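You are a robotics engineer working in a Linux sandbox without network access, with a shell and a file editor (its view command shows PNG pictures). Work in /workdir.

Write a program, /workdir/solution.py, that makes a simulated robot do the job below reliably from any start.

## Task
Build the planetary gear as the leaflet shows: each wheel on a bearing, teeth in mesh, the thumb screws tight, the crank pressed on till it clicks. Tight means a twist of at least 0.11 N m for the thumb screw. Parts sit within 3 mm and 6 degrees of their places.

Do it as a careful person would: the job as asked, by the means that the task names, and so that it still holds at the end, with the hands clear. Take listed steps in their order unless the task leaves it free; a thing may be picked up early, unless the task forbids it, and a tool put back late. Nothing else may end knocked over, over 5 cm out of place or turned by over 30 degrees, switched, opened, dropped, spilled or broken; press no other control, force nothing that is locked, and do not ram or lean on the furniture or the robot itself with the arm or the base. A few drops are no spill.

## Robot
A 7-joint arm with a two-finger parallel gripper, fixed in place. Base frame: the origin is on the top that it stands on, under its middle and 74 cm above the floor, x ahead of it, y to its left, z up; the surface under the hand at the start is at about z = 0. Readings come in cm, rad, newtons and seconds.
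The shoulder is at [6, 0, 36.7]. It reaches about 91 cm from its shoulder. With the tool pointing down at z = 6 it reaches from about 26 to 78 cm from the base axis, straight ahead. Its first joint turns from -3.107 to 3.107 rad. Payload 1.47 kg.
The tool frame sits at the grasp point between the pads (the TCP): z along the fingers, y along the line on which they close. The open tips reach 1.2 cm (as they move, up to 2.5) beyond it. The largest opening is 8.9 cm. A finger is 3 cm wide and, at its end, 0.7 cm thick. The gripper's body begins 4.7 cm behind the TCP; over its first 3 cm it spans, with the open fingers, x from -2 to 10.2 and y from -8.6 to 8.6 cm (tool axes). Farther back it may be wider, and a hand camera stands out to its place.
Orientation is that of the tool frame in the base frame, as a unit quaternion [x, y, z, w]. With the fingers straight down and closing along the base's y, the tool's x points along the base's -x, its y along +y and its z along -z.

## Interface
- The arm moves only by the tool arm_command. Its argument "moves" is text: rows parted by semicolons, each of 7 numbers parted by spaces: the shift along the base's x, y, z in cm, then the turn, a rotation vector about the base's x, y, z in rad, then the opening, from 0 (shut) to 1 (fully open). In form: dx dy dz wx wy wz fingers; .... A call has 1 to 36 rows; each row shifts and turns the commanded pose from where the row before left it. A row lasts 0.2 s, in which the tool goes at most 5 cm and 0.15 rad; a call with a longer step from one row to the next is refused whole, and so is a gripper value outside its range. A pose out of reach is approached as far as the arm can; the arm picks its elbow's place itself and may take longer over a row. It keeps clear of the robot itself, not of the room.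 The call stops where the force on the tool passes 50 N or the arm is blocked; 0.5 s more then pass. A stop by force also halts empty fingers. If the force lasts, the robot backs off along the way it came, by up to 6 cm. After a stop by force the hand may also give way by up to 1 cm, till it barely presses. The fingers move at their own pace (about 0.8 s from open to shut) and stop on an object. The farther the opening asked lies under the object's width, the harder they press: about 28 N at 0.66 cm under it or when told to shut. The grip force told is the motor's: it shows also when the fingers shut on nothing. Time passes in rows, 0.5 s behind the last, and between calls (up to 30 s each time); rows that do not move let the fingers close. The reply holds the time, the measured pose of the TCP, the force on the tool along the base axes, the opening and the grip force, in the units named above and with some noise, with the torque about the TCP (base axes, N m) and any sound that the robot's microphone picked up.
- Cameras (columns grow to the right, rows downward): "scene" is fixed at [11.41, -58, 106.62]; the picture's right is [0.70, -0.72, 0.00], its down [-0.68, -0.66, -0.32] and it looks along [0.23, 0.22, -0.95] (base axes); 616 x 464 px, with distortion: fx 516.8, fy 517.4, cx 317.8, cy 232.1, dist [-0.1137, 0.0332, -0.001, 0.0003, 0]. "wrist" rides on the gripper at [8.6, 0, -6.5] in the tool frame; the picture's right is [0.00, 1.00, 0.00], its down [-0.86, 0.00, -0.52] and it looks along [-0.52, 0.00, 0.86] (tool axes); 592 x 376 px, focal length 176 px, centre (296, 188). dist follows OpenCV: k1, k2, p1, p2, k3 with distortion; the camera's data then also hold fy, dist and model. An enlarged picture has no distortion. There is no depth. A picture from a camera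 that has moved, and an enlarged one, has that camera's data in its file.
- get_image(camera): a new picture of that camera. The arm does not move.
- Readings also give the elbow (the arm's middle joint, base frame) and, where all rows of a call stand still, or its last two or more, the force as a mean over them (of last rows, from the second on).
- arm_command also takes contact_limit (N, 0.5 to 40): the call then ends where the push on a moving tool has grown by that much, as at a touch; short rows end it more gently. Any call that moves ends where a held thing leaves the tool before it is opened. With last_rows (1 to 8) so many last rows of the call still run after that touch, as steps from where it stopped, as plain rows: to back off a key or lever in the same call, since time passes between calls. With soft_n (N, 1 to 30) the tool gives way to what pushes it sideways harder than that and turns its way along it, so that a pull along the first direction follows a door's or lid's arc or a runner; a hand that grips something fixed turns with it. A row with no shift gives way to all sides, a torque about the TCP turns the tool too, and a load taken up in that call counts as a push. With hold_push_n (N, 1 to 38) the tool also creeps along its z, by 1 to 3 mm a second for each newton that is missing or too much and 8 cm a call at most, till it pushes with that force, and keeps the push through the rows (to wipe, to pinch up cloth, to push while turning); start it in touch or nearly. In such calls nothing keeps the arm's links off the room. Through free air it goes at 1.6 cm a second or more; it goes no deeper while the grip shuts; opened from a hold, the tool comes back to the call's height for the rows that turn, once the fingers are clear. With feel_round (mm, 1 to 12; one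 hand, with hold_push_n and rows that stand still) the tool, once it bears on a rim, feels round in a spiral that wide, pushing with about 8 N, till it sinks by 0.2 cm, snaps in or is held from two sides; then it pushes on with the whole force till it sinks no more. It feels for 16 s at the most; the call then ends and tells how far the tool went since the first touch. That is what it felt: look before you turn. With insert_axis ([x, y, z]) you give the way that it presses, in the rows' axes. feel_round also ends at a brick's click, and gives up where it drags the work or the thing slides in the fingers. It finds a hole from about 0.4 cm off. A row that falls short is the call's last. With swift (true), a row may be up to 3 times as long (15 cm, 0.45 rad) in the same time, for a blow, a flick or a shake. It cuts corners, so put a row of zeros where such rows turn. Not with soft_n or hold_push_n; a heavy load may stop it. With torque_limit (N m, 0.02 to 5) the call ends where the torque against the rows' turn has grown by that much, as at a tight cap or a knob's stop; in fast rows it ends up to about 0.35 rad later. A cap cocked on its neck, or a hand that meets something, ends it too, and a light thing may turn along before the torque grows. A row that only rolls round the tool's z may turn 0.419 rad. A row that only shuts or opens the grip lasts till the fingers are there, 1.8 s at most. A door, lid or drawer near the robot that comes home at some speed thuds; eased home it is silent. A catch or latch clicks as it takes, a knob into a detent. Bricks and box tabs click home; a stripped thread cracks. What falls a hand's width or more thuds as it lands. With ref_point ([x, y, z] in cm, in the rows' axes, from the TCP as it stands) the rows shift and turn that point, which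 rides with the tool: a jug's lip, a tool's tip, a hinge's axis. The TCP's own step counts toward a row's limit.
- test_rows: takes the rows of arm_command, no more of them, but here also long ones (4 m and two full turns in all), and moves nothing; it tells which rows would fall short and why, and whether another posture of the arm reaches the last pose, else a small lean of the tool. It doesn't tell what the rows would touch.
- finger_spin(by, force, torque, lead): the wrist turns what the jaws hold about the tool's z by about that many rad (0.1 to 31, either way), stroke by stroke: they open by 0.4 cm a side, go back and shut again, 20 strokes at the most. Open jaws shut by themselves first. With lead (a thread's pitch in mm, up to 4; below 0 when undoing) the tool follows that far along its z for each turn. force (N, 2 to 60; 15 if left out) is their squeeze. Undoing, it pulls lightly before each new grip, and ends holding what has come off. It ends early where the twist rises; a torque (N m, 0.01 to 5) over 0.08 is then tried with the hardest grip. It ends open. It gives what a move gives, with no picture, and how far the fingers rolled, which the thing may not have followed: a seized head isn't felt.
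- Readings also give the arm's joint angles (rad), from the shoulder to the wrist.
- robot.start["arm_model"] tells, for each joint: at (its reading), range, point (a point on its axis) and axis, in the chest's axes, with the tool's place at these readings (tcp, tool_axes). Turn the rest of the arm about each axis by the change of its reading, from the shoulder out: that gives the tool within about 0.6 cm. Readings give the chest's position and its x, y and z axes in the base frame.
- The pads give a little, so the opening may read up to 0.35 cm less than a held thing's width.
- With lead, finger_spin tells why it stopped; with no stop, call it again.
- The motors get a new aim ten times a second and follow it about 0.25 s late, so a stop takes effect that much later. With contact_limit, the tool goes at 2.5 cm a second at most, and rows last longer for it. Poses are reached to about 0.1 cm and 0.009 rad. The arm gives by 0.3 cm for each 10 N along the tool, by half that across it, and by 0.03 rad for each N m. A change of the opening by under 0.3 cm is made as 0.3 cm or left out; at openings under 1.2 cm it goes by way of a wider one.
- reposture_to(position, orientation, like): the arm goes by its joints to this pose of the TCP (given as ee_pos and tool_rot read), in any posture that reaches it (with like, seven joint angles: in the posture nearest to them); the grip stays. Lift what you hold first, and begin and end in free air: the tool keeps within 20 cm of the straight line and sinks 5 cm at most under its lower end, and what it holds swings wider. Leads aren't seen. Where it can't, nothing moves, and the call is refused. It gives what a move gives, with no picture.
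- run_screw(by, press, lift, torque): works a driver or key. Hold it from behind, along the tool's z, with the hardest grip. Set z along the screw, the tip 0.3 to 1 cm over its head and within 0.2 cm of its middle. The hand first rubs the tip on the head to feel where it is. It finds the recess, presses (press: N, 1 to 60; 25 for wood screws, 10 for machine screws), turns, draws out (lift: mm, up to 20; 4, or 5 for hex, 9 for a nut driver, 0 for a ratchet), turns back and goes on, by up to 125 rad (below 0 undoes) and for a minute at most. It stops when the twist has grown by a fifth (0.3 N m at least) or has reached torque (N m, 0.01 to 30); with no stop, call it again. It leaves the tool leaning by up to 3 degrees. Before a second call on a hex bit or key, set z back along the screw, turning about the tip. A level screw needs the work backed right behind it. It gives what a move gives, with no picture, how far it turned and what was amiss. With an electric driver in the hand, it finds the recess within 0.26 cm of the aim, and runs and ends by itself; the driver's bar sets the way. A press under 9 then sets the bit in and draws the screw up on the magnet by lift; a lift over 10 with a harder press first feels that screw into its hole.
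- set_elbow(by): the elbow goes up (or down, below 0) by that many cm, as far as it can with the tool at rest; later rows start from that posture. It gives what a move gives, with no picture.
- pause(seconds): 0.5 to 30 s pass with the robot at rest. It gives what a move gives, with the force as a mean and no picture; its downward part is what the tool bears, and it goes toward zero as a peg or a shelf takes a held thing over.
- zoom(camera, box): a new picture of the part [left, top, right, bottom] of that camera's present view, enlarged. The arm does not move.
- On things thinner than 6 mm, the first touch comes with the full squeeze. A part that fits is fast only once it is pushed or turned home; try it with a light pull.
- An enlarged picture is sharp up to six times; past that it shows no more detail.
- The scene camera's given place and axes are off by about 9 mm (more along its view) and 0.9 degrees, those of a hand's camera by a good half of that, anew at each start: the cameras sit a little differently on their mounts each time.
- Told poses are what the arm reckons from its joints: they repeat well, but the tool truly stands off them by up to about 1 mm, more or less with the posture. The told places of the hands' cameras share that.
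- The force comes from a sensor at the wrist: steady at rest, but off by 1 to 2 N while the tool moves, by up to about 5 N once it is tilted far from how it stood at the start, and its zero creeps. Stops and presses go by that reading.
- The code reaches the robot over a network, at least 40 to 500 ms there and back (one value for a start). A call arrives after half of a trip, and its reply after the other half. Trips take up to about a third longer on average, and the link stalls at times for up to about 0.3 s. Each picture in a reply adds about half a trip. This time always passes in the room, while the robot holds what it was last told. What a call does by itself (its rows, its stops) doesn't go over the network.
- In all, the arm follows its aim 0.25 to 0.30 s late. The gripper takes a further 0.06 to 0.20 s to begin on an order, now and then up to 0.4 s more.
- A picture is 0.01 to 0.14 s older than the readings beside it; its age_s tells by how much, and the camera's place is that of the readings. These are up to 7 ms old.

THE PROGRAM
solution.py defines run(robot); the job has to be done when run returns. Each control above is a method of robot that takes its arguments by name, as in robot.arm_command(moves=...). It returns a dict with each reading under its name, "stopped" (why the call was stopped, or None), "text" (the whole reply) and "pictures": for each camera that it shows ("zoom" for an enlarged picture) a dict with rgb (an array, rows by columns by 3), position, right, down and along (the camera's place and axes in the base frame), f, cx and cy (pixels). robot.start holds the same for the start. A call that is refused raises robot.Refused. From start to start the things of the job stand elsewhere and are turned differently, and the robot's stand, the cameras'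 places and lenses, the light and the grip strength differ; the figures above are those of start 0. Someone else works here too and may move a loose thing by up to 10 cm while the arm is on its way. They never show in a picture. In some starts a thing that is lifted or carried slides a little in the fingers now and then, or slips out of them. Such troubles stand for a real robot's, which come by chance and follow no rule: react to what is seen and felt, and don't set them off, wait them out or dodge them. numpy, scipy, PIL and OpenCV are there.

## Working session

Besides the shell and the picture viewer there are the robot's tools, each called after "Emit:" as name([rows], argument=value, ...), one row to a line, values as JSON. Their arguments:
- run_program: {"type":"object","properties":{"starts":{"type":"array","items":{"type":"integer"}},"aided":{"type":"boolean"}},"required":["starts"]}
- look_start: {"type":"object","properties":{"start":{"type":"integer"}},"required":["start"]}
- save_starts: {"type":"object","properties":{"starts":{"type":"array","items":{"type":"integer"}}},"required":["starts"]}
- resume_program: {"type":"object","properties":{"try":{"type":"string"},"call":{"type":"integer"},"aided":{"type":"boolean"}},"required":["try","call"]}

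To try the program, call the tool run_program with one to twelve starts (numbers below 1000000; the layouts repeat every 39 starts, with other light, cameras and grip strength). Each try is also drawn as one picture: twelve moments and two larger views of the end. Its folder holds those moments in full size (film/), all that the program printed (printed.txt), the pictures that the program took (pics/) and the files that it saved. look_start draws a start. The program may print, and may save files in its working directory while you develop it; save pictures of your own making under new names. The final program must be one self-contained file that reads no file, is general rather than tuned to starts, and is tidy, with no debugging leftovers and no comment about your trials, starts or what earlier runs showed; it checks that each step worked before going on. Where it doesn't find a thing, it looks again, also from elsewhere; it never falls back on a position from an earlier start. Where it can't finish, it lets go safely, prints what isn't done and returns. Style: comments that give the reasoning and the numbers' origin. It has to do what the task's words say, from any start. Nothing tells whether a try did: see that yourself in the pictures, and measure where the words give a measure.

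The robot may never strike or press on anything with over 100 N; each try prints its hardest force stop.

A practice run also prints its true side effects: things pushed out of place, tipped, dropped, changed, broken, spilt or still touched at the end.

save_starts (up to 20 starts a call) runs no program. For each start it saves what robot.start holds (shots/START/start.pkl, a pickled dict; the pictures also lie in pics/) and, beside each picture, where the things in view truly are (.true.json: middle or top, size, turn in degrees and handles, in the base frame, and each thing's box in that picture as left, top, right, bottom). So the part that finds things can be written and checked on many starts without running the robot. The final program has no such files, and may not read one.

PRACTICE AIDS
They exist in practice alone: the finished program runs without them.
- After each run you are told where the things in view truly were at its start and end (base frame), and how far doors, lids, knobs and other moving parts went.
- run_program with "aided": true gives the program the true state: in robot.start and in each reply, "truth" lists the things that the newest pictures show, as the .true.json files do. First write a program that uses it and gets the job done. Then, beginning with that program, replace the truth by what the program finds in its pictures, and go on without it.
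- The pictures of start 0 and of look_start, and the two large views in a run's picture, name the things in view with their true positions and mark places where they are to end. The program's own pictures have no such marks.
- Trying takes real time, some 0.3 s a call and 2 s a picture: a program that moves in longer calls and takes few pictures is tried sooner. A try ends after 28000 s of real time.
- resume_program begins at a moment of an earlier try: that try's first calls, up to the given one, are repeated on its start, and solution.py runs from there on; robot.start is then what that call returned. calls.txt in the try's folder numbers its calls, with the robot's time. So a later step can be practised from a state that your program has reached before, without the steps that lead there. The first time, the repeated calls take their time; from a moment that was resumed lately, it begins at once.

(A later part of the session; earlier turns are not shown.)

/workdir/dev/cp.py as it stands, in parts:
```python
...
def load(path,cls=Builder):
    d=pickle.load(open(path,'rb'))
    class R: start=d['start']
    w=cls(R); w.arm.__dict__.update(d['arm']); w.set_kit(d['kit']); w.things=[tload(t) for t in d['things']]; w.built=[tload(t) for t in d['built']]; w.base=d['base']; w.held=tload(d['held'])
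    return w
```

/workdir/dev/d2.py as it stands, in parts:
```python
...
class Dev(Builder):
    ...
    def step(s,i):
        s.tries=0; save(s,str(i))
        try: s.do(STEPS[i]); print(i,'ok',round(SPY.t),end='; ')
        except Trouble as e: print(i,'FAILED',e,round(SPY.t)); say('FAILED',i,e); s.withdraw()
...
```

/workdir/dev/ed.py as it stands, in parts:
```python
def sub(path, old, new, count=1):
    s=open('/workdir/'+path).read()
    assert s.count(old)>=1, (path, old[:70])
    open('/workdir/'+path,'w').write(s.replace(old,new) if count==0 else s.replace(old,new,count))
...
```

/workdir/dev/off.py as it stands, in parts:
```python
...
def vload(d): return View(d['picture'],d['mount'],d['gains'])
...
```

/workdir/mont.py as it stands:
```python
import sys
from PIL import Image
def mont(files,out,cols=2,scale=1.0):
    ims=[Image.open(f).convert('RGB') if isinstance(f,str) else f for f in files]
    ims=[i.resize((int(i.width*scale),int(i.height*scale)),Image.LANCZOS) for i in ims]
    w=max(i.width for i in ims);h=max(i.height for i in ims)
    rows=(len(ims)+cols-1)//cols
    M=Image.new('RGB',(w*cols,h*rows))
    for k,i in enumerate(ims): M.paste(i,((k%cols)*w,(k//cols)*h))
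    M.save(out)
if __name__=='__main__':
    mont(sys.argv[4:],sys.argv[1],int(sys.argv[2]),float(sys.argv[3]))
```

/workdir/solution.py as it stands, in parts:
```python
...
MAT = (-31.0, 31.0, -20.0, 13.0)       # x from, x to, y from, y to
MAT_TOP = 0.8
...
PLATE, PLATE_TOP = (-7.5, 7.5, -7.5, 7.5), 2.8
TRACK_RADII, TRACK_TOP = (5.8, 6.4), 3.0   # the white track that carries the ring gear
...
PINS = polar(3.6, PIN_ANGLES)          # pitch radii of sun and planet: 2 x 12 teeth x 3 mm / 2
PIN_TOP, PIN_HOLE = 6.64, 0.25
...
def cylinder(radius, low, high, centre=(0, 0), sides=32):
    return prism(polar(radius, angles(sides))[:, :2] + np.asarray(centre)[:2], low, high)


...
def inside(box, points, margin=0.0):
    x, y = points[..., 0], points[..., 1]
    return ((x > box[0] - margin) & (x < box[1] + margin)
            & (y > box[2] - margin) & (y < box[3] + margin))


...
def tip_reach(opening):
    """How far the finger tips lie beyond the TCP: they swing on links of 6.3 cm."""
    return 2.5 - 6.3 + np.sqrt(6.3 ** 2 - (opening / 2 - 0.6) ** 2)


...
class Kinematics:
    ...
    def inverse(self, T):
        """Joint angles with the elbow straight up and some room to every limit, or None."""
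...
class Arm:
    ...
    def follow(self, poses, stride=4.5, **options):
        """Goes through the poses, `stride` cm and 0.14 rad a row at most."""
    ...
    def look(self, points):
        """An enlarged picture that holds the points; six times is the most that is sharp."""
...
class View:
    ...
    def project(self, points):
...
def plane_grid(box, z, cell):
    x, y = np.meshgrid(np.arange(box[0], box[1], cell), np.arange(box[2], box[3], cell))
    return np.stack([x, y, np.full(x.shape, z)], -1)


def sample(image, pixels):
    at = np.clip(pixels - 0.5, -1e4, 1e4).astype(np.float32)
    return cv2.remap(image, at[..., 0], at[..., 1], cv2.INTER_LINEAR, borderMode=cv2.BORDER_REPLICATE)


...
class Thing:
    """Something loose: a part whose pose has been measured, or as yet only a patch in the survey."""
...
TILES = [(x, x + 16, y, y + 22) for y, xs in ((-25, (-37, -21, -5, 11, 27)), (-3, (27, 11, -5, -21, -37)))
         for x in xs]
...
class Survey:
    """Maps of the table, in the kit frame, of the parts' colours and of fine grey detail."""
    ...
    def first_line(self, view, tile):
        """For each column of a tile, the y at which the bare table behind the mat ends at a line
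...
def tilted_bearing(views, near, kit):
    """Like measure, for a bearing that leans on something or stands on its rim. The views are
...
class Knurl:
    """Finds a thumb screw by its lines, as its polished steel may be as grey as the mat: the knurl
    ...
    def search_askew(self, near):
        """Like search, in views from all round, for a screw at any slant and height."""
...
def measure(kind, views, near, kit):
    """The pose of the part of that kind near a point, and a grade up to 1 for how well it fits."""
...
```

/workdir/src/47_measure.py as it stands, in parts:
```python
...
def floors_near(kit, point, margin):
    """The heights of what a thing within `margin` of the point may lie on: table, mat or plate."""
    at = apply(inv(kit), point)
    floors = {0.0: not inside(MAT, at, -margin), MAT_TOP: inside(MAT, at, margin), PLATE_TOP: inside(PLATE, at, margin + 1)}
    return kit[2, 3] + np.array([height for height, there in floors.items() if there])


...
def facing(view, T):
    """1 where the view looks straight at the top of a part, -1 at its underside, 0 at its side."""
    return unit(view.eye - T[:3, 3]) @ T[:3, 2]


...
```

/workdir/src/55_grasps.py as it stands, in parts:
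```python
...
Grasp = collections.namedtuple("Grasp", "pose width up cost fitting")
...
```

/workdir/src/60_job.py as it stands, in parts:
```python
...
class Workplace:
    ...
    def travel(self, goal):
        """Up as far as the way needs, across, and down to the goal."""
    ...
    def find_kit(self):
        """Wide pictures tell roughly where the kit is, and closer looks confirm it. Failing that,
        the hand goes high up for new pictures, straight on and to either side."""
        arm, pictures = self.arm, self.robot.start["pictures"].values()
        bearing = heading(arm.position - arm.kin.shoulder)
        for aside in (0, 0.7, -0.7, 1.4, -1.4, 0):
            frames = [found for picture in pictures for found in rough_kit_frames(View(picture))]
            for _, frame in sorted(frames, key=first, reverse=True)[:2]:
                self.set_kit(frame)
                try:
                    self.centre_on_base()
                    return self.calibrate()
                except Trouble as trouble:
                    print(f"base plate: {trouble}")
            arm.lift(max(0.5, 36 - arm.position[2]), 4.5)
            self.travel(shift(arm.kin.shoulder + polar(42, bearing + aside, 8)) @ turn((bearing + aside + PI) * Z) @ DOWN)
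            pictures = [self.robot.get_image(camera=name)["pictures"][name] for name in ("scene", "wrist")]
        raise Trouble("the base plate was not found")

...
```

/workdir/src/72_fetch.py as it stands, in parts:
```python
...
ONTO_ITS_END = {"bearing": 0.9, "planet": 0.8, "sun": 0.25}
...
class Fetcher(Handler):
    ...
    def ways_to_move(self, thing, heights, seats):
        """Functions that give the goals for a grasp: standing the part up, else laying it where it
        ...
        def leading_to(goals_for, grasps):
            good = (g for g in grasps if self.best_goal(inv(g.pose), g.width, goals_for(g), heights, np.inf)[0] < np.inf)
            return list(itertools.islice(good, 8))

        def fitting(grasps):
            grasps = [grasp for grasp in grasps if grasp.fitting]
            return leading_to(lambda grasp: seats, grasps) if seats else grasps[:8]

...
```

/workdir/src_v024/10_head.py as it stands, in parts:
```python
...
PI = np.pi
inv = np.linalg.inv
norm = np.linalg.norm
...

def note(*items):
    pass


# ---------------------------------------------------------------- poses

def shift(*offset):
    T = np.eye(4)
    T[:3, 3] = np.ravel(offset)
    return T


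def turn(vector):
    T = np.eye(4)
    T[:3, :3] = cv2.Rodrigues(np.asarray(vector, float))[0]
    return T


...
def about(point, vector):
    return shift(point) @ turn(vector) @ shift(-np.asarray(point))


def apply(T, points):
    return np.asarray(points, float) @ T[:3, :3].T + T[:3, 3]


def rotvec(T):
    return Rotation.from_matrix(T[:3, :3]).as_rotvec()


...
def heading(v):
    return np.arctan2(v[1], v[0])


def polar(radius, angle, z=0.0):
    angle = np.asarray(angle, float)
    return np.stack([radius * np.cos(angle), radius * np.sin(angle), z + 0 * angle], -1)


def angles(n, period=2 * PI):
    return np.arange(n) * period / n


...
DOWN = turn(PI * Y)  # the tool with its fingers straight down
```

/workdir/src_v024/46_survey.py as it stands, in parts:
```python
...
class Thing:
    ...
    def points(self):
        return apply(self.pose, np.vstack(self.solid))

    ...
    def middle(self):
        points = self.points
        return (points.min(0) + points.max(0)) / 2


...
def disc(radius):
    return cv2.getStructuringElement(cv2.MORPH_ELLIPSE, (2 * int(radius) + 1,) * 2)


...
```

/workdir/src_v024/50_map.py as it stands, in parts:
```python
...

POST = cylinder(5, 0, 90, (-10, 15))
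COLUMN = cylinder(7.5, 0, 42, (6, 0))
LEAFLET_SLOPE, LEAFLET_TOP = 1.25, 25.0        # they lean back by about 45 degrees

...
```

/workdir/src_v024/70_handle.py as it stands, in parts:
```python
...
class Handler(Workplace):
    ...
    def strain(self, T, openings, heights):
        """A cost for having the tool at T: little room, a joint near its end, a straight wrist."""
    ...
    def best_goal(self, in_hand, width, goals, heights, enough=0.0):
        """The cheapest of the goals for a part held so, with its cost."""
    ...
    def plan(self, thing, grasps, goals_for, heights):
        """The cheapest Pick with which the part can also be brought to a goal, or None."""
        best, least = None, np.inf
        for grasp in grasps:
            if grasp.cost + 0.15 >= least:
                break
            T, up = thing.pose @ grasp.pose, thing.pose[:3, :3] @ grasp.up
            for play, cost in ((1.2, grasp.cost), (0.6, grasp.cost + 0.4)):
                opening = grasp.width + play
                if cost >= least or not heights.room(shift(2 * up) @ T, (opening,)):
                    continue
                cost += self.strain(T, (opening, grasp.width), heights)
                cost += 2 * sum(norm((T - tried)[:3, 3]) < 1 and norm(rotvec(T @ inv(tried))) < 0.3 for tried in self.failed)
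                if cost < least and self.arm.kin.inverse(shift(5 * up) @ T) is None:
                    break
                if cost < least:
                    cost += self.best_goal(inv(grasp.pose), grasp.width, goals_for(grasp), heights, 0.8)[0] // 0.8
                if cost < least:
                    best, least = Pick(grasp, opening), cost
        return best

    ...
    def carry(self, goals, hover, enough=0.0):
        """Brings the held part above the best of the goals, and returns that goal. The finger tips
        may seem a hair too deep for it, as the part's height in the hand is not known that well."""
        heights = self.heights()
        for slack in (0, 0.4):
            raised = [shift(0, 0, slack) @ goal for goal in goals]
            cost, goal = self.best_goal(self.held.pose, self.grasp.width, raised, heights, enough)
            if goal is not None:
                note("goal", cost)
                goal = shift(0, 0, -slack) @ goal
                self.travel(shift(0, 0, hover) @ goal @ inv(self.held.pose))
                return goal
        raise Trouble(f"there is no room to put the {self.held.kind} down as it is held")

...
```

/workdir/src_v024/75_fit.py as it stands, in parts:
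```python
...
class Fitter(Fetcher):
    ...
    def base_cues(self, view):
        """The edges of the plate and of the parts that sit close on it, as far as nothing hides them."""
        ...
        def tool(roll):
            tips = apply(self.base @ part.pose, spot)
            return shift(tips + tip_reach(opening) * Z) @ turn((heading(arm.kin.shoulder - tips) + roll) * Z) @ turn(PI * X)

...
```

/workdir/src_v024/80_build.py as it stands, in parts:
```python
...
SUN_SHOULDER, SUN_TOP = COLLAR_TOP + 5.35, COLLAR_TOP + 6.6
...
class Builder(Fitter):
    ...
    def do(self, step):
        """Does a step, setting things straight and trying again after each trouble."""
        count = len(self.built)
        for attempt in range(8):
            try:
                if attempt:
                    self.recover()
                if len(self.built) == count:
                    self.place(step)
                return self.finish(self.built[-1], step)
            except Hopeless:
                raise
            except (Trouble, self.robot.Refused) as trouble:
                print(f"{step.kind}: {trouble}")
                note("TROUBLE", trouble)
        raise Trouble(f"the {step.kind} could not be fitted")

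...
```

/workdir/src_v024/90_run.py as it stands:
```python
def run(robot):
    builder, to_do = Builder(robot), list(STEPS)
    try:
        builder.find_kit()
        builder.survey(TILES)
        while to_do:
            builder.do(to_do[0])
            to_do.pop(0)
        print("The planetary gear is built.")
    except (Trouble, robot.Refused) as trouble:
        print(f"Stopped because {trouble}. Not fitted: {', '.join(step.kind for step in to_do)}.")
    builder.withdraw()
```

```bash
cd /workdir && cp -r src src_v025 && awk 'length>120 {print FILENAME":"FNR": "$0}' src/*.py; python3 -c "import pyflakes; print('pyflakes')"; python3 -c "import pycodestyle"; cat dev/ed.py; cat dev/fake2.py | head -80
```

```text
src/46_survey.py:110:             line = cv2.line(np.zeros((2 * half + 1,) * 2, np.float32), (0, int(half - rise)), (2 * half, int(half + rise)), 1)
src/47_measure.py:23:     floors = {0.0: not inside(MAT, at, -margin), MAT_TOP: inside(MAT, at, margin), PLATE_TOP: inside(PLATE, at, margin + 1)}
src/47_measure.py:31:     mask = cv2.morphologyEx(cv2.morphologyEx(mask, cv2.MORPH_CLOSE, disc(0.08 * scale)), cv2.MORPH_OPEN, disc(0.09 * scale))
src/47_measure.py:168:         T = shift(*near[:2], floor + 1.1 * np.sin(tilt) + 0.35 * np.cos(tilt)) @ turn(polar(tilt, a)) @ shift(0, 0, -0.35)
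src/47_measure.py:171:             light = sample(view.light, view.project(apply(T, marks + 0.7 * (facing(view, T) > 0) * Z) + offsets[:, None]))
src/47_measure.py:330:         offsets = np.vstack([plane_grid((-0.6, 0.61, -0.6, 0.61), z, 0.2).reshape(-1, 3) for z in np.arange(-0.6, 0.61, 0.2)])
src/55_grasps.py:114:         found.append(Grasp(pose, width, up, 0.2 * order + abs(abs(lean) - 0.85 * fitting) + 0.5 * fitting + 4 * spare, fitting))
src/60_job.py:145:             self.travel(shift(arm.kin.shoulder + polar(42, bearing + aside, 8)) @ turn((bearing + aside + PI) * Z) @ DOWN)
src/60_job.py:246:         near = thing.middle if thing.measured else np.r_[thing.middle[:2], floors_near(self.kit, thing.middle, 0).max() + 0.8]
src/70_handle.py:54:                 cost += 2 * sum(norm((T - tried)[:3, 3]) < 1 and norm(rotvec(T @ inv(tried))) < 0.3 for tried in self.failed)
src/72_fetch.py:56:         gaps = [(min(map(other.distance, points[cv2.convexHull(points[:, :2].astype(np.float32), returnPoints=False).ravel()])), other)
src/72_fetch.py:88:             good = (g for g in grasps if self.best_goal(inv(g.pose), g.width, goals_for(g), heights, np.inf)[0] < np.inf)
src/72_fetch.py:114:             steep = fitting(grasps) if kind == "screw" else leading_to(toppling if kind in ONTO_ITS_END else standing, grasps)
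src/72_fetch.py:148:         for grasps, goals_for in itertools.product((grasps_of, awkward_grasps), self.ways_to_move(thing, heights, seats)):
src/75_fit.py:34:         view = self.arm.look(apply(self.base, np.vstack([polar(6.8, angles(12), TRACK_TOP), PINS + PIN_TOP * Z, [SUN_TOP * Z]])))
src/75_fit.py:38:             return fit_edges(cues, lambda x: level(self.base, x), start, np.array([0.2, 0.2, 0.1, 0.01]), (8, 5, 3, 2, 2))
src/75_fit.py:54:         poses = [shift(step)] + [shift(step + polar(radius, a)) @ about(axis, twist_by * np.sin(a) * Z) for a in angles(8)]
src/75_fit.py:95:             return shift(tips + tip_reach(opening) * Z) @ turn((heading(arm.kin.shoulder - tips) + roll) * Z) @ turn(PI * X)
src/75_fit.py:98:         roll = min(PI + angles(24), key=lambda a: self.strain(shift(0, 0, 0.2) @ tool(a), (opening,), heights) + 2 * abs(np.sin(a)))
src/75_fit.py:102:         if norm(hover[:3, 3] - arm.position) < 2 and abs(arm.joints - arm.kin.inverse(hover)).max() < 1.7 and part.kind != "crank":
def sub(path, old, new, count=1):
    s=open('/workdir/'+path).read()
    assert s.count(old)>=1, (path, old[:70])
    open('/workdir/'+path,'w').write(s.replace(old,new) if count==0 else s.replace(old,new,count))
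def between(path, a, b, new):
    s=open('/workdir/'+path).read(); i=s.index(a); j=s.index(b,i) if b else len(s)
    open('/workdir/'+path,'w').write(s[:i]+new+s[j:])
"""Dry run: kinematic fake robot, perfect perception, collision check against the true heights."""
import sys; sys.path.insert(0,'/workdir/dev')
from off import *
import sol, traceback
class Fake:
    class Refused(Exception): pass
    def __init__(s,n):
        s.start=Dummy(n).start; s.kin=Kinematics(s.start); s.T=told_pose(s.start); s.q=np.array(s.start['joint angles']); s.o=8.87; s.t=0; s.calls=0
        s.floor=-99; s.width=0; s.aim=None; s.hit=set(); s.ctx=''; s.pics=0; s.check=None
    def reply(s,stopped=None,F=0,text=''):
        s.calls+=1; s.t+=0.8
        q=s.kin.inverse(s.T)
        if q is not None: s.q=q
        return {'t':s.t,'ee_pos':s.T[:3,3].tolist(),'tool_rot':Rotation.from_matrix(s.T[:3,:3]).as_quat().tolist(),'contact_force':[0,0,F],'wrist_torque':[0,0,0],'opening':s.o,'joint angles':s.q.tolist(),'stopped':stopped,'text':text}
    def arm_command(s,moves,contact_limit=None,torque_limit=None,**k):
        rows=np.array([[float(v) for v in r.split()] for r in moves.split(';')]); assert len(rows)<=36 and np.isfinite(rows).all()
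        pen=getattr(s,'pen',0)
        for r in rows:
            assert norm(r[:3])<=5 and (norm(r[3:6])<=0.15 or (not r[:3].any() and norm(r[3:6])<=.419)),r
            s.t+=max(0.2,norm(r[:3])/2.5) if contact_limit else 0.2
            o=max(r[6]*8.88,s.width); s.t+=abs(o-s.o)*0.1; s.o=o
            s.T=shift(r[:3]-pen*Z)@about(s.T[:3,3],r[3:6])@s.T
            pen=max(0,s.floor-s.T[2,3]); s.T[2,3]+=pen
            if s.check: s.check()
            if torque_limit:
                s.turned+=-r[5]
                if s.turned>38: s.spun=1; return s.reply('the torque grew')
            if pen and contact_limit: s.pen=0; return s.reply('touch')
        s.pen=pen
        return dict(s.reply(F=pen/0.04),heard='snap' if pen>.5 and 'crank' in s.ctx else '')
    def reposture_to(s,position,orientation,like):
        s.T=told_pose(dict(ee_pos=position,tool_rot=orientation)); s.t+=3; return s.reply()
    def zoom(s,camera,box):
        p=dict(s.start['pictures']['wrist']); C=s.T@CAMERA; k=592/(box[2]-box[0]); s.t+=.5; s.pics+=1
        p.update(right=C[:3,0],down=C[:3,1],along=C[:3,2],position=C[:3,3],f=p['f']*k,cx=(p['cx']-box[0])*k,cy=(p['cy']-box[1])*k); p.pop('fy',0)
        return {'pictures':{'zoom':p}}
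def dry(n,steps=None,verbose=False):
    rng=np.random.default_rng(n); base=n%20; kit=kit0(base)@shift(0,0,-.03); R=Fake(base)
    truth=[Thing('bearing',kit@shift(*at,1.4)) for at in BEARING_PEGS]
    H=Heights(kit,lambda x:np.full(len(x),15.5)); H.add(kit,SOLIDS['base'])
    for t in truth: H.add(t.pose,t.solid)
    def put(kind,Rm,at=None):
        for _ in range(3000):
            p=np.array(at if at is not None else (rng.uniform(-28,31),rng.uniform(-22,13)),float); at=None
            T=turn(rng.uniform(0,2*PI)*Z)@Rm; P=Thing(kind,T).points; T=shift(p[0]-P[:,0].mean(),p[1]-P[:,1].mean(),-P[:,2].min())@T
            P=Thing(kind,T).points; on=inside(MAT,P)
            if on.mean()>.8: T=shift(0,0,MAT_TOP)@T
            elif on.any() or P[:,1].min()<-23.8 or P[:,1].max()>15: continue
            t=Thing(kind,kit@T); Q=t.points.copy(); Q[:,2]=kit[2,3]+.9
            r=norm((t.middle-R.kin.shoulder)[:2])
            if H.gap(Q,1.0)>0 and H.gap(Q,.5)>0 and H.gap(Q,0)>0 and r<76 and (r>21 or kind=='ring'): truth.append(t); H.add(t.pose,[np.vstack(t.solid)]); return
        raise SystemExit('no place')
    I=np.eye(4); put('ring',I,(-19.5,4) if rng.random()<.85 else None); put('carrier',I); put('crank',turn(PI/2*X)); put('sun',I)
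    for _ in range(3): put('planet',I); put('spacer',I if rng.random()<.8 else LYING); put('screw',LYING)
    def patches():
        out=[]
        for t in truth:
            P=apply(inv(kit),t.points); hull=P[cv2.convexHull(P[:,:2].astype(np.float32),returnPoints=False).ravel()]
            if t.kind in('screw','bearing'): out.append(Survey.patch(w.maps,t.kind,(apply(inv(kit)@t.pose,(0,0,2.)) if t.kind=='screw' else P.mean(0))+polar(1.25,angles(12)),2.8,1.5))
            else: out.append(Survey.patch(w.maps,t.kind,hull,PATCHES[t.kind][1],.8))
        return out
    sol.measure=lambda kind,views,near,kit:(lambda t:(t.pose.copy(),.9) if t and norm((t.middle-near)[:2])<3 else (None,0))(min([t for t in truth if t.kind==kind],key=lambda t:norm(t.middle-near),default=None))
    def note(what,*a):
        if what=='plan': verbose and print('   plan',a[0],a[1],a[2] and (round(a[2].grasp.cost,2),round(a[2].opening,1),round(float(a[2].grasp.pose[:3,0]@a[2].grasp.up),2)))
        elif what in('TROUBLE',) : print('  ',what,*a)
    sol.note=note; sol.refine=lambda cues,T,*a:(T,.9)
    class B(Builder):
        def survey(s,tiles,aside=np.zeros(3)):
            def add(*a): pass
            s.maps.add=add; Builder.survey(s,tiles,aside)
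        def part_fitter(s,thing,margin=.4,loose=False):
            f=Builder.part_fitter(s,thing,margin,loose)
            return lambda start,pivot,spread:(start,.9)
        def heights(s,without=None): return Builder.heights(s,without)
        def locate(s): b=s.base; sol.search_level=lambda *a:np.zeros(4); Builder.locate(s); s.base=b
        def planets_heading(s): Builder.planets_heading(s); return 0.
        def pick(s,thing,pick):
            t=min(truth,key=lambda t:norm(t.middle-thing.middle)); R.skip=t; s.hmap=None; assert norm(t.middle-thing.middle)<.5
            g=s.arm.grip
            def grip(w):Traceback (most recent call last):
  File "<string>", line 1, in <module>
    import pyflakes; print('pyflakes')
    ^^^^^^^^^^^^^^^
ModuleNotFoundError: No module named 'pyflakes'
Traceback (most recent call last):
  File "<string>", line 1, in <module>
    import pycodestyle
ModuleNotFoundError: No module named 'pycodestyle'
```

```bash
cd /workdir && cat > dev/tidy1.py <<'EOF'
from ed import *
sub('src/46_survey.py','''            line = cv2.line(np.zeros((2 * half + 1,) * 2, np.float32), (0, int(half - rise)), (2 * half, int(half + rise)), 1)
''','''            line = np.zeros((2 * half + 1,) * 2, np.float32)
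            cv2.line(line, (0, int(half - rise)), (2 * half, int(half + rise)), 1)
''')
sub('src/47_measure.py','''    floors = {0.0: not inside(MAT, at, -margin), MAT_TOP: inside(MAT, at, margin), PLATE_TOP: inside(PLATE, at, margin + 1)}
''','''    floors = {0.0: not inside(MAT, at, -margin), MAT_TOP: inside(MAT, at, margin),
              PLATE_TOP: inside(PLATE, at, margin + 1)}
''')
sub('src/47_measure.py','''    mask = cv2.morphologyEx(cv2.morphologyEx(mask, cv2.MORPH_CLOSE, disc(0.08 * scale)), cv2.MORPH_OPEN, disc(0.09 * scale))
''','''    mask = cv2.morphologyEx(mask, cv2.MORPH_CLOSE, disc(0.08 * scale))
    mask = cv2.morphologyEx(mask, cv2.MORPH_OPEN, disc(0.09 * scale))
''')
sub('src/47_measure.py','''        T = shift(*near[:2], floor + 1.1 * np.sin(tilt) + 0.35 * np.cos(tilt)) @ turn(polar(tilt, a)) @ shift(0, 0, -0.35)
''','''        middle = shift(*near[:2], floor + 1.1 * np.sin(tilt) + 0.35 * np.cos(tilt))
        T = middle @ turn(polar(tilt, a)) @ shift(0, 0, -0.35)
''')
sub('src/47_measure.py','''            light = sample(view.light, view.project(apply(T, marks + 0.7 * (facing(view, T) > 0) * Z) + offsets[:, None]))
''','''            face = apply(T, marks + 0.7 * (facing(view, T) > 0) * Z)
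            light = sample(view.light, view.project(face + offsets[:, None]))
''')
sub('src/47_measure.py','''        offsets = np.vstack([plane_grid((-0.6, 0.61, -0.6, 0.61), z, 0.2).reshape(-1, 3) for z in np.arange(-0.6, 0.61, 0.2)])
''','''        offsets = np.vstack([plane_grid((-0.6, 0.61, -0.6, 0.61), z, 0.2).reshape(-1, 3)
                             for z in np.arange(-0.6, 0.61, 0.2)])
''')
sub('src/55_grasps.py','''        found.append(Grasp(pose, width, up, 0.2 * order + abs(abs(lean) - 0.85 * fitting) + 0.5 * fitting + 4 * spare, fitting))
''','''        cost = 0.2 * order + abs(abs(lean) - 0.85 * fitting) + 0.5 * fitting + 4 * spare
        found.append(Grasp(pose, width, up, cost, fitting))
''')
sub('src/60_job.py','''            self.travel(shift(arm.kin.shoulder + polar(42, bearing + aside, 8)) @ turn((bearing + aside + PI) * Z) @ DOWN)
''','''            lookout = arm.kin.shoulder + polar(42, bearing + aside, 8)
            self.travel(shift(lookout) @ turn((bearing + aside + PI) * Z) @ DOWN)
''')
sub('src/60_job.py','''        near = thing.middle if thing.measured else np.r_[thing.middle[:2], floors_near(self.kit, thing.middle, 0).max() + 0.8]
''','''        near = thing.middle
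        if not thing.measured:
            near[2] = floors_near(self.kit, near, 0).max() + 0.8
''')
sub('src/70_handle.py','''                cost += 2 * sum(norm((T - tried)[:3, 3]) < 1 and norm(rotvec(T @ inv(tried))) < 0.3 for tried in self.failed)
''','''                cost += 2 * sum(norm((T - tried)[:3, 3]) < 1 and norm(rotvec(T @ inv(tried))) < 0.3
                                for tried in self.failed)
''')
sub('src/70_handle.py','''                    cost += self.best_goal(inv(grasp.pose), grasp.width, goals_for(grasp), heights, 0.8)[0] // 0.8
''','''                    at_goal, _ = self.best_goal(inv(grasp.pose), grasp.width, goals_for(grasp), heights, 0.8)
                    cost += np.floor(at_goal / 0.8)   # any easy goal will do
''')
sub('src/72_fetch.py','''        gaps = [(min(map(other.distance, points[cv2.convexHull(points[:, :2].astype(np.float32), returnPoints=False).ravel()])), other)
                for other in self.things if other is not thing]
''','''        corners = points[cv2.convexHull(points[:, :2].astype(np.float32), returnPoints=False).ravel()]
        gaps = [(min(map(other.distance, corners)), other) for other in self.things if other is not thing]
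''')
sub('src/72_fetch.py','''            good = (g for g in grasps if self.best_goal(inv(g.pose), g.width, goals_for(g), heights, np.inf)[0] < np.inf)
''','''            good = (grasp for grasp in grasps
                    if self.best_goal(inv(grasp.pose), grasp.width, goals_for(grasp), heights, np.inf)[0] < np.inf)
''')
sub('src/72_fetch.py','''            steep = fitting(grasps) if kind == "screw" else leading_to(toppling if kind in ONTO_ITS_END else standing, grasps)
''','''            next_goals = toppling if kind in ONTO_ITS_END else standing
            steep = fitting(grasps) if kind == "screw" else leading_to(next_goals, grasps)
''')
sub('src/72_fetch.py','''        for grasps, goals_for in itertools.product((grasps_of, awkward_grasps), self.ways_to_move(thing, heights, seats)):
''','''        ways = self.ways_to_move(thing, heights, seats)
        for grasps, goals_for in itertools.product((grasps_of, awkward_grasps), ways):
''')
sub('src/75_fit.py','''        view = self.arm.look(apply(self.base, np.vstack([polar(6.8, angles(12), TRACK_TOP), PINS + PIN_TOP * Z, [SUN_TOP * Z]])))
        cues = self.base_cues(view)
''','''        around = np.vstack([polar(6.8, angles(12), TRACK_TOP), PINS + PIN_TOP * Z, [SUN_TOP * Z]])
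        view = self.arm.look(apply(self.base, around))
        cues, spread = self.base_cues(view), np.array([0.2, 0.2, 0.1, 0.01])
''')
sub('src/75_fit.py','''start, np.array([0.2, 0.2, 0.1, 0.01]), (8, 5, 3, 2, 2))''','''start, spread, (8, 5, 3, 2, 2))''')
sub('src/75_fit.py','''        poses = [shift(step)] + [shift(step + polar(radius, a)) @ about(axis, twist_by * np.sin(a) * Z) for a in angles(8)]
        arm.follow([P @ start for P in poses + [shift(step)] * 3])
''','''        circle = [shift(step + polar(radius, a)) @ about(axis, twist_by * np.sin(a) * Z) for a in angles(8)]
        arm.follow([P @ start for P in [shift(step)] + circle + [shift(step)] * 3])
''')
sub('src/75_fit.py','''            return shift(tips + tip_reach(opening) * Z) @ turn((heading(arm.kin.shoulder - tips) + roll) * Z) @ turn(PI * X)
''','''            yaw = heading(arm.kin.shoulder - tips) + roll
            return shift(tips + tip_reach(opening) * Z) @ turn(yaw * Z) @ turn(PI * X)
''')
sub('src/75_fit.py','''        roll = min(PI + angles(24), key=lambda a: self.strain(shift(0, 0, 0.2) @ tool(a), (opening,), heights) + 2 * abs(np.sin(a)))
''','''        roll = min(PI + angles(24),
                   key=lambda a: self.strain(shift(0, 0, 0.2) @ tool(a), (opening,), heights) + 2 * abs(np.sin(a)))
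''')
sub('src/75_fit.py','''        if norm(hover[:3, 3] - arm.position) < 2 and abs(arm.joints - arm.kin.inverse(hover)).max() < 1.7 and part.kind != "crank":
''','''        q = arm.kin.inverse(hover)
        close_by = q is not None and norm(hover[:3, 3] - arm.position) < 2 and abs(arm.joints - q).max() < 1.7
        if close_by and part.kind != "crank":   # the hand has to go round the crank's knob
''')
sub('src/50_map.py','''POST = cylinder(5, 0, 90, (-10, 15))
COLUMN = cylinder(7.5, 0, 42, (6, 0))
''','''# On the robot's stand, in the base frame: a post behind the arm, and the arm's own foot.
POST = cylinder(5, 0, 90, (-10, 15))
COLUMN = cylinder(7.5, 0, 42, (6, 0))
''')
sub('src/80_build.py','''            except (Trouble, self.robot.Refused) as trouble:
                print(f"{step.kind}: {trouble}")
''','''            except (Trouble, self.robot.Refused, *BAD_FIT) as trouble:
                print(f"{step.kind}: {trouble}")
''')
sub('src/10_head.py','''def note(*items):
''','''BAD_FIT = (ValueError, cv2.error)   # what a fit raises when a picture gives it nothing to go on


def note(*items):
''')
sub('src/60_job.py','''                except Trouble as trouble:
                    print(f"base plate: {trouble}")
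''','''                except (Trouble, *BAD_FIT) as trouble:
                    print(f"base plate: {trouble}")
''')
sub('src/80_build.py','''        except (Trouble, self.robot.Refused) as trouble:
            print(trouble)
''','''        except (Trouble, self.robot.Refused, *BAD_FIT) as trouble:
            print(trouble)
''')
sub('src/90_run.py','''    except (Trouble, robot.Refused) as trouble:''','''    except (Trouble, robot.Refused, *BAD_FIT) as trouble:''')
EOF
cd dev && python3 tidy1.py && cd .. && ./build.sh && awk 'length>120 {print FILENAME":"FNR": "$0}' src/*.py
cat > final.py <<'EOF'
"""Writes solution.py: the sources without the development notes."""
import glob, re, ast
s = "".join(open(f).read() for f in sorted(glob.glob("/workdir/src/*.py")))
s = s.replace("def note(*items):\n    pass\n\n\n", "")
s = re.sub(r"^ +note\(.*\)\n", "", s, flags=re.M)
assert "note(" not in s
tree = ast.parse(s)
open("/workdir/solution.py", "w").write(s)
# unused names
words = re.findall(r"[A-Za-z_][A-Za-z_0-9]*", re.sub(r"#.*", "", s))
import collections
c = collections.Counter(words)
for node in ast.walk(tree):
    if isinstance(node, (ast.FunctionDef, ast.ClassDef)) and c[node.name] < 2:
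        print("unused def", node.name)
    if isinstance(node, ast.FunctionDef):
        stores = {n.id for n in ast.walk(node) if isinstance(n, ast.Name) and isinstance(n.ctx, ast.Store)}
        loads = {n.id for n in ast.walk(node) if isinstance(n, ast.Name) and isinstance(n.ctx, ast.Load)}
        args = {a.arg for a in node.args.args}
        for name in (stores | args) - loads - {"_", "self"}:
            print("unused local", node.name, name)
for node in tree.body:
    if isinstance(node, ast.Assign):
        for n in ast.walk(node):
            if isinstance(n, ast.Name) and isinstance(n.ctx, ast.Store) and c[n.id] < 2:
                print("unused const", n.id)
print(len(s.splitlines()), "lines")
EOF
python3 final.py
```

```text
unused local carry cost
unused local standing grasp
2625 lines
```

```bash
cd /workdir && python3 - <<'EOF'
import sys; sys.path.insert(0,'dev')
from ed import *
sub('src/70_handle.py','''            cost, goal = self.best_goal(self.held.pose, self.grasp.width, raised, heights, enough)
            if goal is not None:
                note("goal", cost)
''','''            _, goal = self.best_goal(self.held.pose, self.grasp.width, raised, heights, enough)
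            if goal is not None:
''')
EOF
./build.sh; cat dev/off.py; cat dev/t_cal.py | head -50; ls; ls runs 2>/dev/null | tail -20
```

```text
import sys, json, pickle, glob, time
sys.path.insert(0,'/workdir')
from sol import *
from PIL import Image
from mont import mont
np.set_printoptions(suppress=True,precision=3,linewidth=170)
def loadpic(path):
    d=json.load(open(path+'.json')); d['rgb']=np.array(Image.open(path+'.png').convert('RGB')); return d
def vload(d): return View(d['picture'],d['mount'],d['gains'])
def overlay(view,pts,s=2,col=(255,0,255),im=None):
    if im is None: im=cv2.resize(view.picture['rgb'],None,fx=s,fy=s,interpolation=cv2.INTER_CUBIC)
    for u in view.project(pts)*s-0.5: cv2.circle(im,(int(round(u[0])),int(round(u[1]))),1,col,-1)
    return im
def truth0(s): return json.load(open(f'/workdir/shots/{s}/pics/000_scene.true.json'))['things']
def kit0(s):
    b=[t for t in truth0(s) if t['name']=='skate bearing']; yaw=rad(b[0]['yaw'])
    c=np.mean([t['centre'] for t in b],0); c[2]=0
    return shift(c)@turn(yaw*Z)@shift(19.25,15,0)
class Dummy:
    def __init__(s,n): s.start=pickle.load(open(f'/workdir/shots/{n}/start.pkl','rb'))
STARTS=[0,2,3,4,6,8,10,12,16,17]
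def data(s): return pickle.load(open(f'/workdir/runs/006_start{s}/data.pkl','rb'))
KIND={'skate bearing':'bearing','planet gear':'planet','sun gear':'sun','ring gear':'ring','brass spacer':'spacer','carrier bridge':'carrier','thumb screw':'screw','crank':'crank','hand crank':'crank'}
import sys,os,re; sys.path.insert(0,'/workdir/dev')
from cp import *
import sol
def calviews(run):
    ns=sorted(int(os.path.basename(f).split('_')[0]) for f in glob.glob(run+'/pics/*_zoom.png'))[:9]
    return [View(loadpic(f'{run}/pics/{n:03d}_zoom')) for n in ns]
if __name__=='__main__':
  for run in ('runs/022_start2','runs/025_start2'):
    V=calviews(run); w=load(run+'/cp_13.pkl'); K0=kit0(2)
    fr=sorted([f for n in('scene','wrist') for f in rough_kit_frames(View(loadpic(f'{run}/pics/000_{n}')))],key=first,reverse=True)[0][1]
    print(run,'rough',(inv(K0)@fr)[:3,3],np.degrees(heading((inv(K0)@fr)[:3,0])))
    kit=shift(w.kit[:3,3]*[1,1,0])@turn(heading(fr[:3,0])*Z)
    m,K,sh=fit_camera(V[1:],kit); print(m,(inv(K0)@K)[:3,3],np.degrees(heading((inv(K0)@K)[:3,0])),sh)
    for i,v in enumerate(V[1:]):
        v.correct(w.arm.mount); pts=apply(w.kit,np.vstack([pin_curves(v,w.kit)[0],track_curves(v,w.kit)[0],block(PLATE,PLATE_TOP,PLATE_TOP)])); Image.fromarray(overlay(v,pts,1)).save(f'v/t{i}.png')
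    yaws=np.arange(-.2,.2,.01)
    print(np.round([sum(sample(v.light,v.project(apply(K0@shift((inv(K0)@K)[:3,3])@turn(a*Z),PINS[:,None]+polar(.15,angles(8),PIN_TOP)))).mean() for v in V[1:]) for a in yaws],1))
__pycache__
build.sh
dev
final.py
mont.py
pics
runs
shots
sol.py
solution.py
src
src_v016
src_v017
src_v020
src_v021
src_v024
src_v025
start0
v
021_start16
021_start17
021_start18
021_start19
021_start2
021_start6
021_start8
021_start9
022_start0
022_start15
022_start17
022_start18
022_start19
022_start2
022_start47
022_start6
023_start5
024_start48
025_start15
025_start2
```

```bash
cd /workdir && time python3 dev/fake2.py "range(130,131)" 2>&1 | tail -20
```

```text
130 t 1545 calls 863 pics 145 31 (be,50,2) (be,56,2) (be,54,1) (be,44,1) (pl,59,2) (pl,49,1) (pl,51,1) (su,55,2) (ri,40,4) (sp,40,2) (sp,65,14) (sp,31,2) (ca,31,0) (sc,299,7) (sc,233,1) (sc,228,1) (cr,128,6)
real	0m48.395s
user	0m52.656s
sys	0m0.202s
```

```bash
cd /workdir && cat > dev/t_x.py <<'EOF'
import sys; sys.path.insert(0,'/workdir/dev')
from off import *
import collections
seen=collections.Counter()
for f in sorted(glob.glob('/workdir/runs/02[0-5]_start*/ex*.pkl')):
    d=pickle.load(open(f,'rb')); key=(d['kind'],len(d['views'])>2)
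    if seen[key] or d['pose'] is None: continue
    seen[key]+=1; V=[vload(v) for v in d['views']]; near=Thing(d['kind'],d['pose']).middle
    if not key[1]: T,g=measure(d['kind'],V,near,d['kit'])
    elif d['kind']=='bearing': T,g=tilted_bearing(V,near,d['kit'])
    else: T,g=Knurl(V,near).search_askew(near)
    print(f[14:],key,round(float(g),2),None if T is None else (T-d['pose'])[:3,3])
    if len(seen)>=10: break
v=V[0]; S=Survey(d['kit']); print(S.first_line(v,TILES[6])[:3])
EOF
time python3 dev/t_x.py; python3 final.py; python3 -m py_compile solution.py; grep -c "note" solution.py
```

```text
020_start1/ex1019.pkl ('screw', False) 0.89 [ 0.    -0.001 -0.   ]
020_start1/ex1165.pkl ('crank', False) 0.92 [-0.    -0.     0.001]
020_start1/ex129.pkl ('bearing', False) 0.97 [ 0.    -0.001 -0.002]
020_start1/ex302.pkl ('planet', False) 0.97 [0. 0. 0.]
020_start1/ex416.pkl ('sun', False) 0.96 [-0.  0. -0.]
020_start1/ex458.pkl ('ring', False) 0.99 [ 0. -0. -0.]
020_start1/ex486.pkl ('spacer', False) 0.93 [-0. -0.  0.]
020_start1/ex544.pkl ('carrier', False) 0.95 [0. 0. 0.]
021_start17/ex431.pkl ('bearing', True) 0.39 [-0.074  0.107 -0.044]
022_start0/ex1065.pkl ('screw', True) 0.37 [ 2.95  -2.567 -0.166]
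[15.5 15.5 15.5]
unused local standing grasp
2625 lines
0
real	0m10.498s
user	0m7.612s
sys	0m0.968s
```

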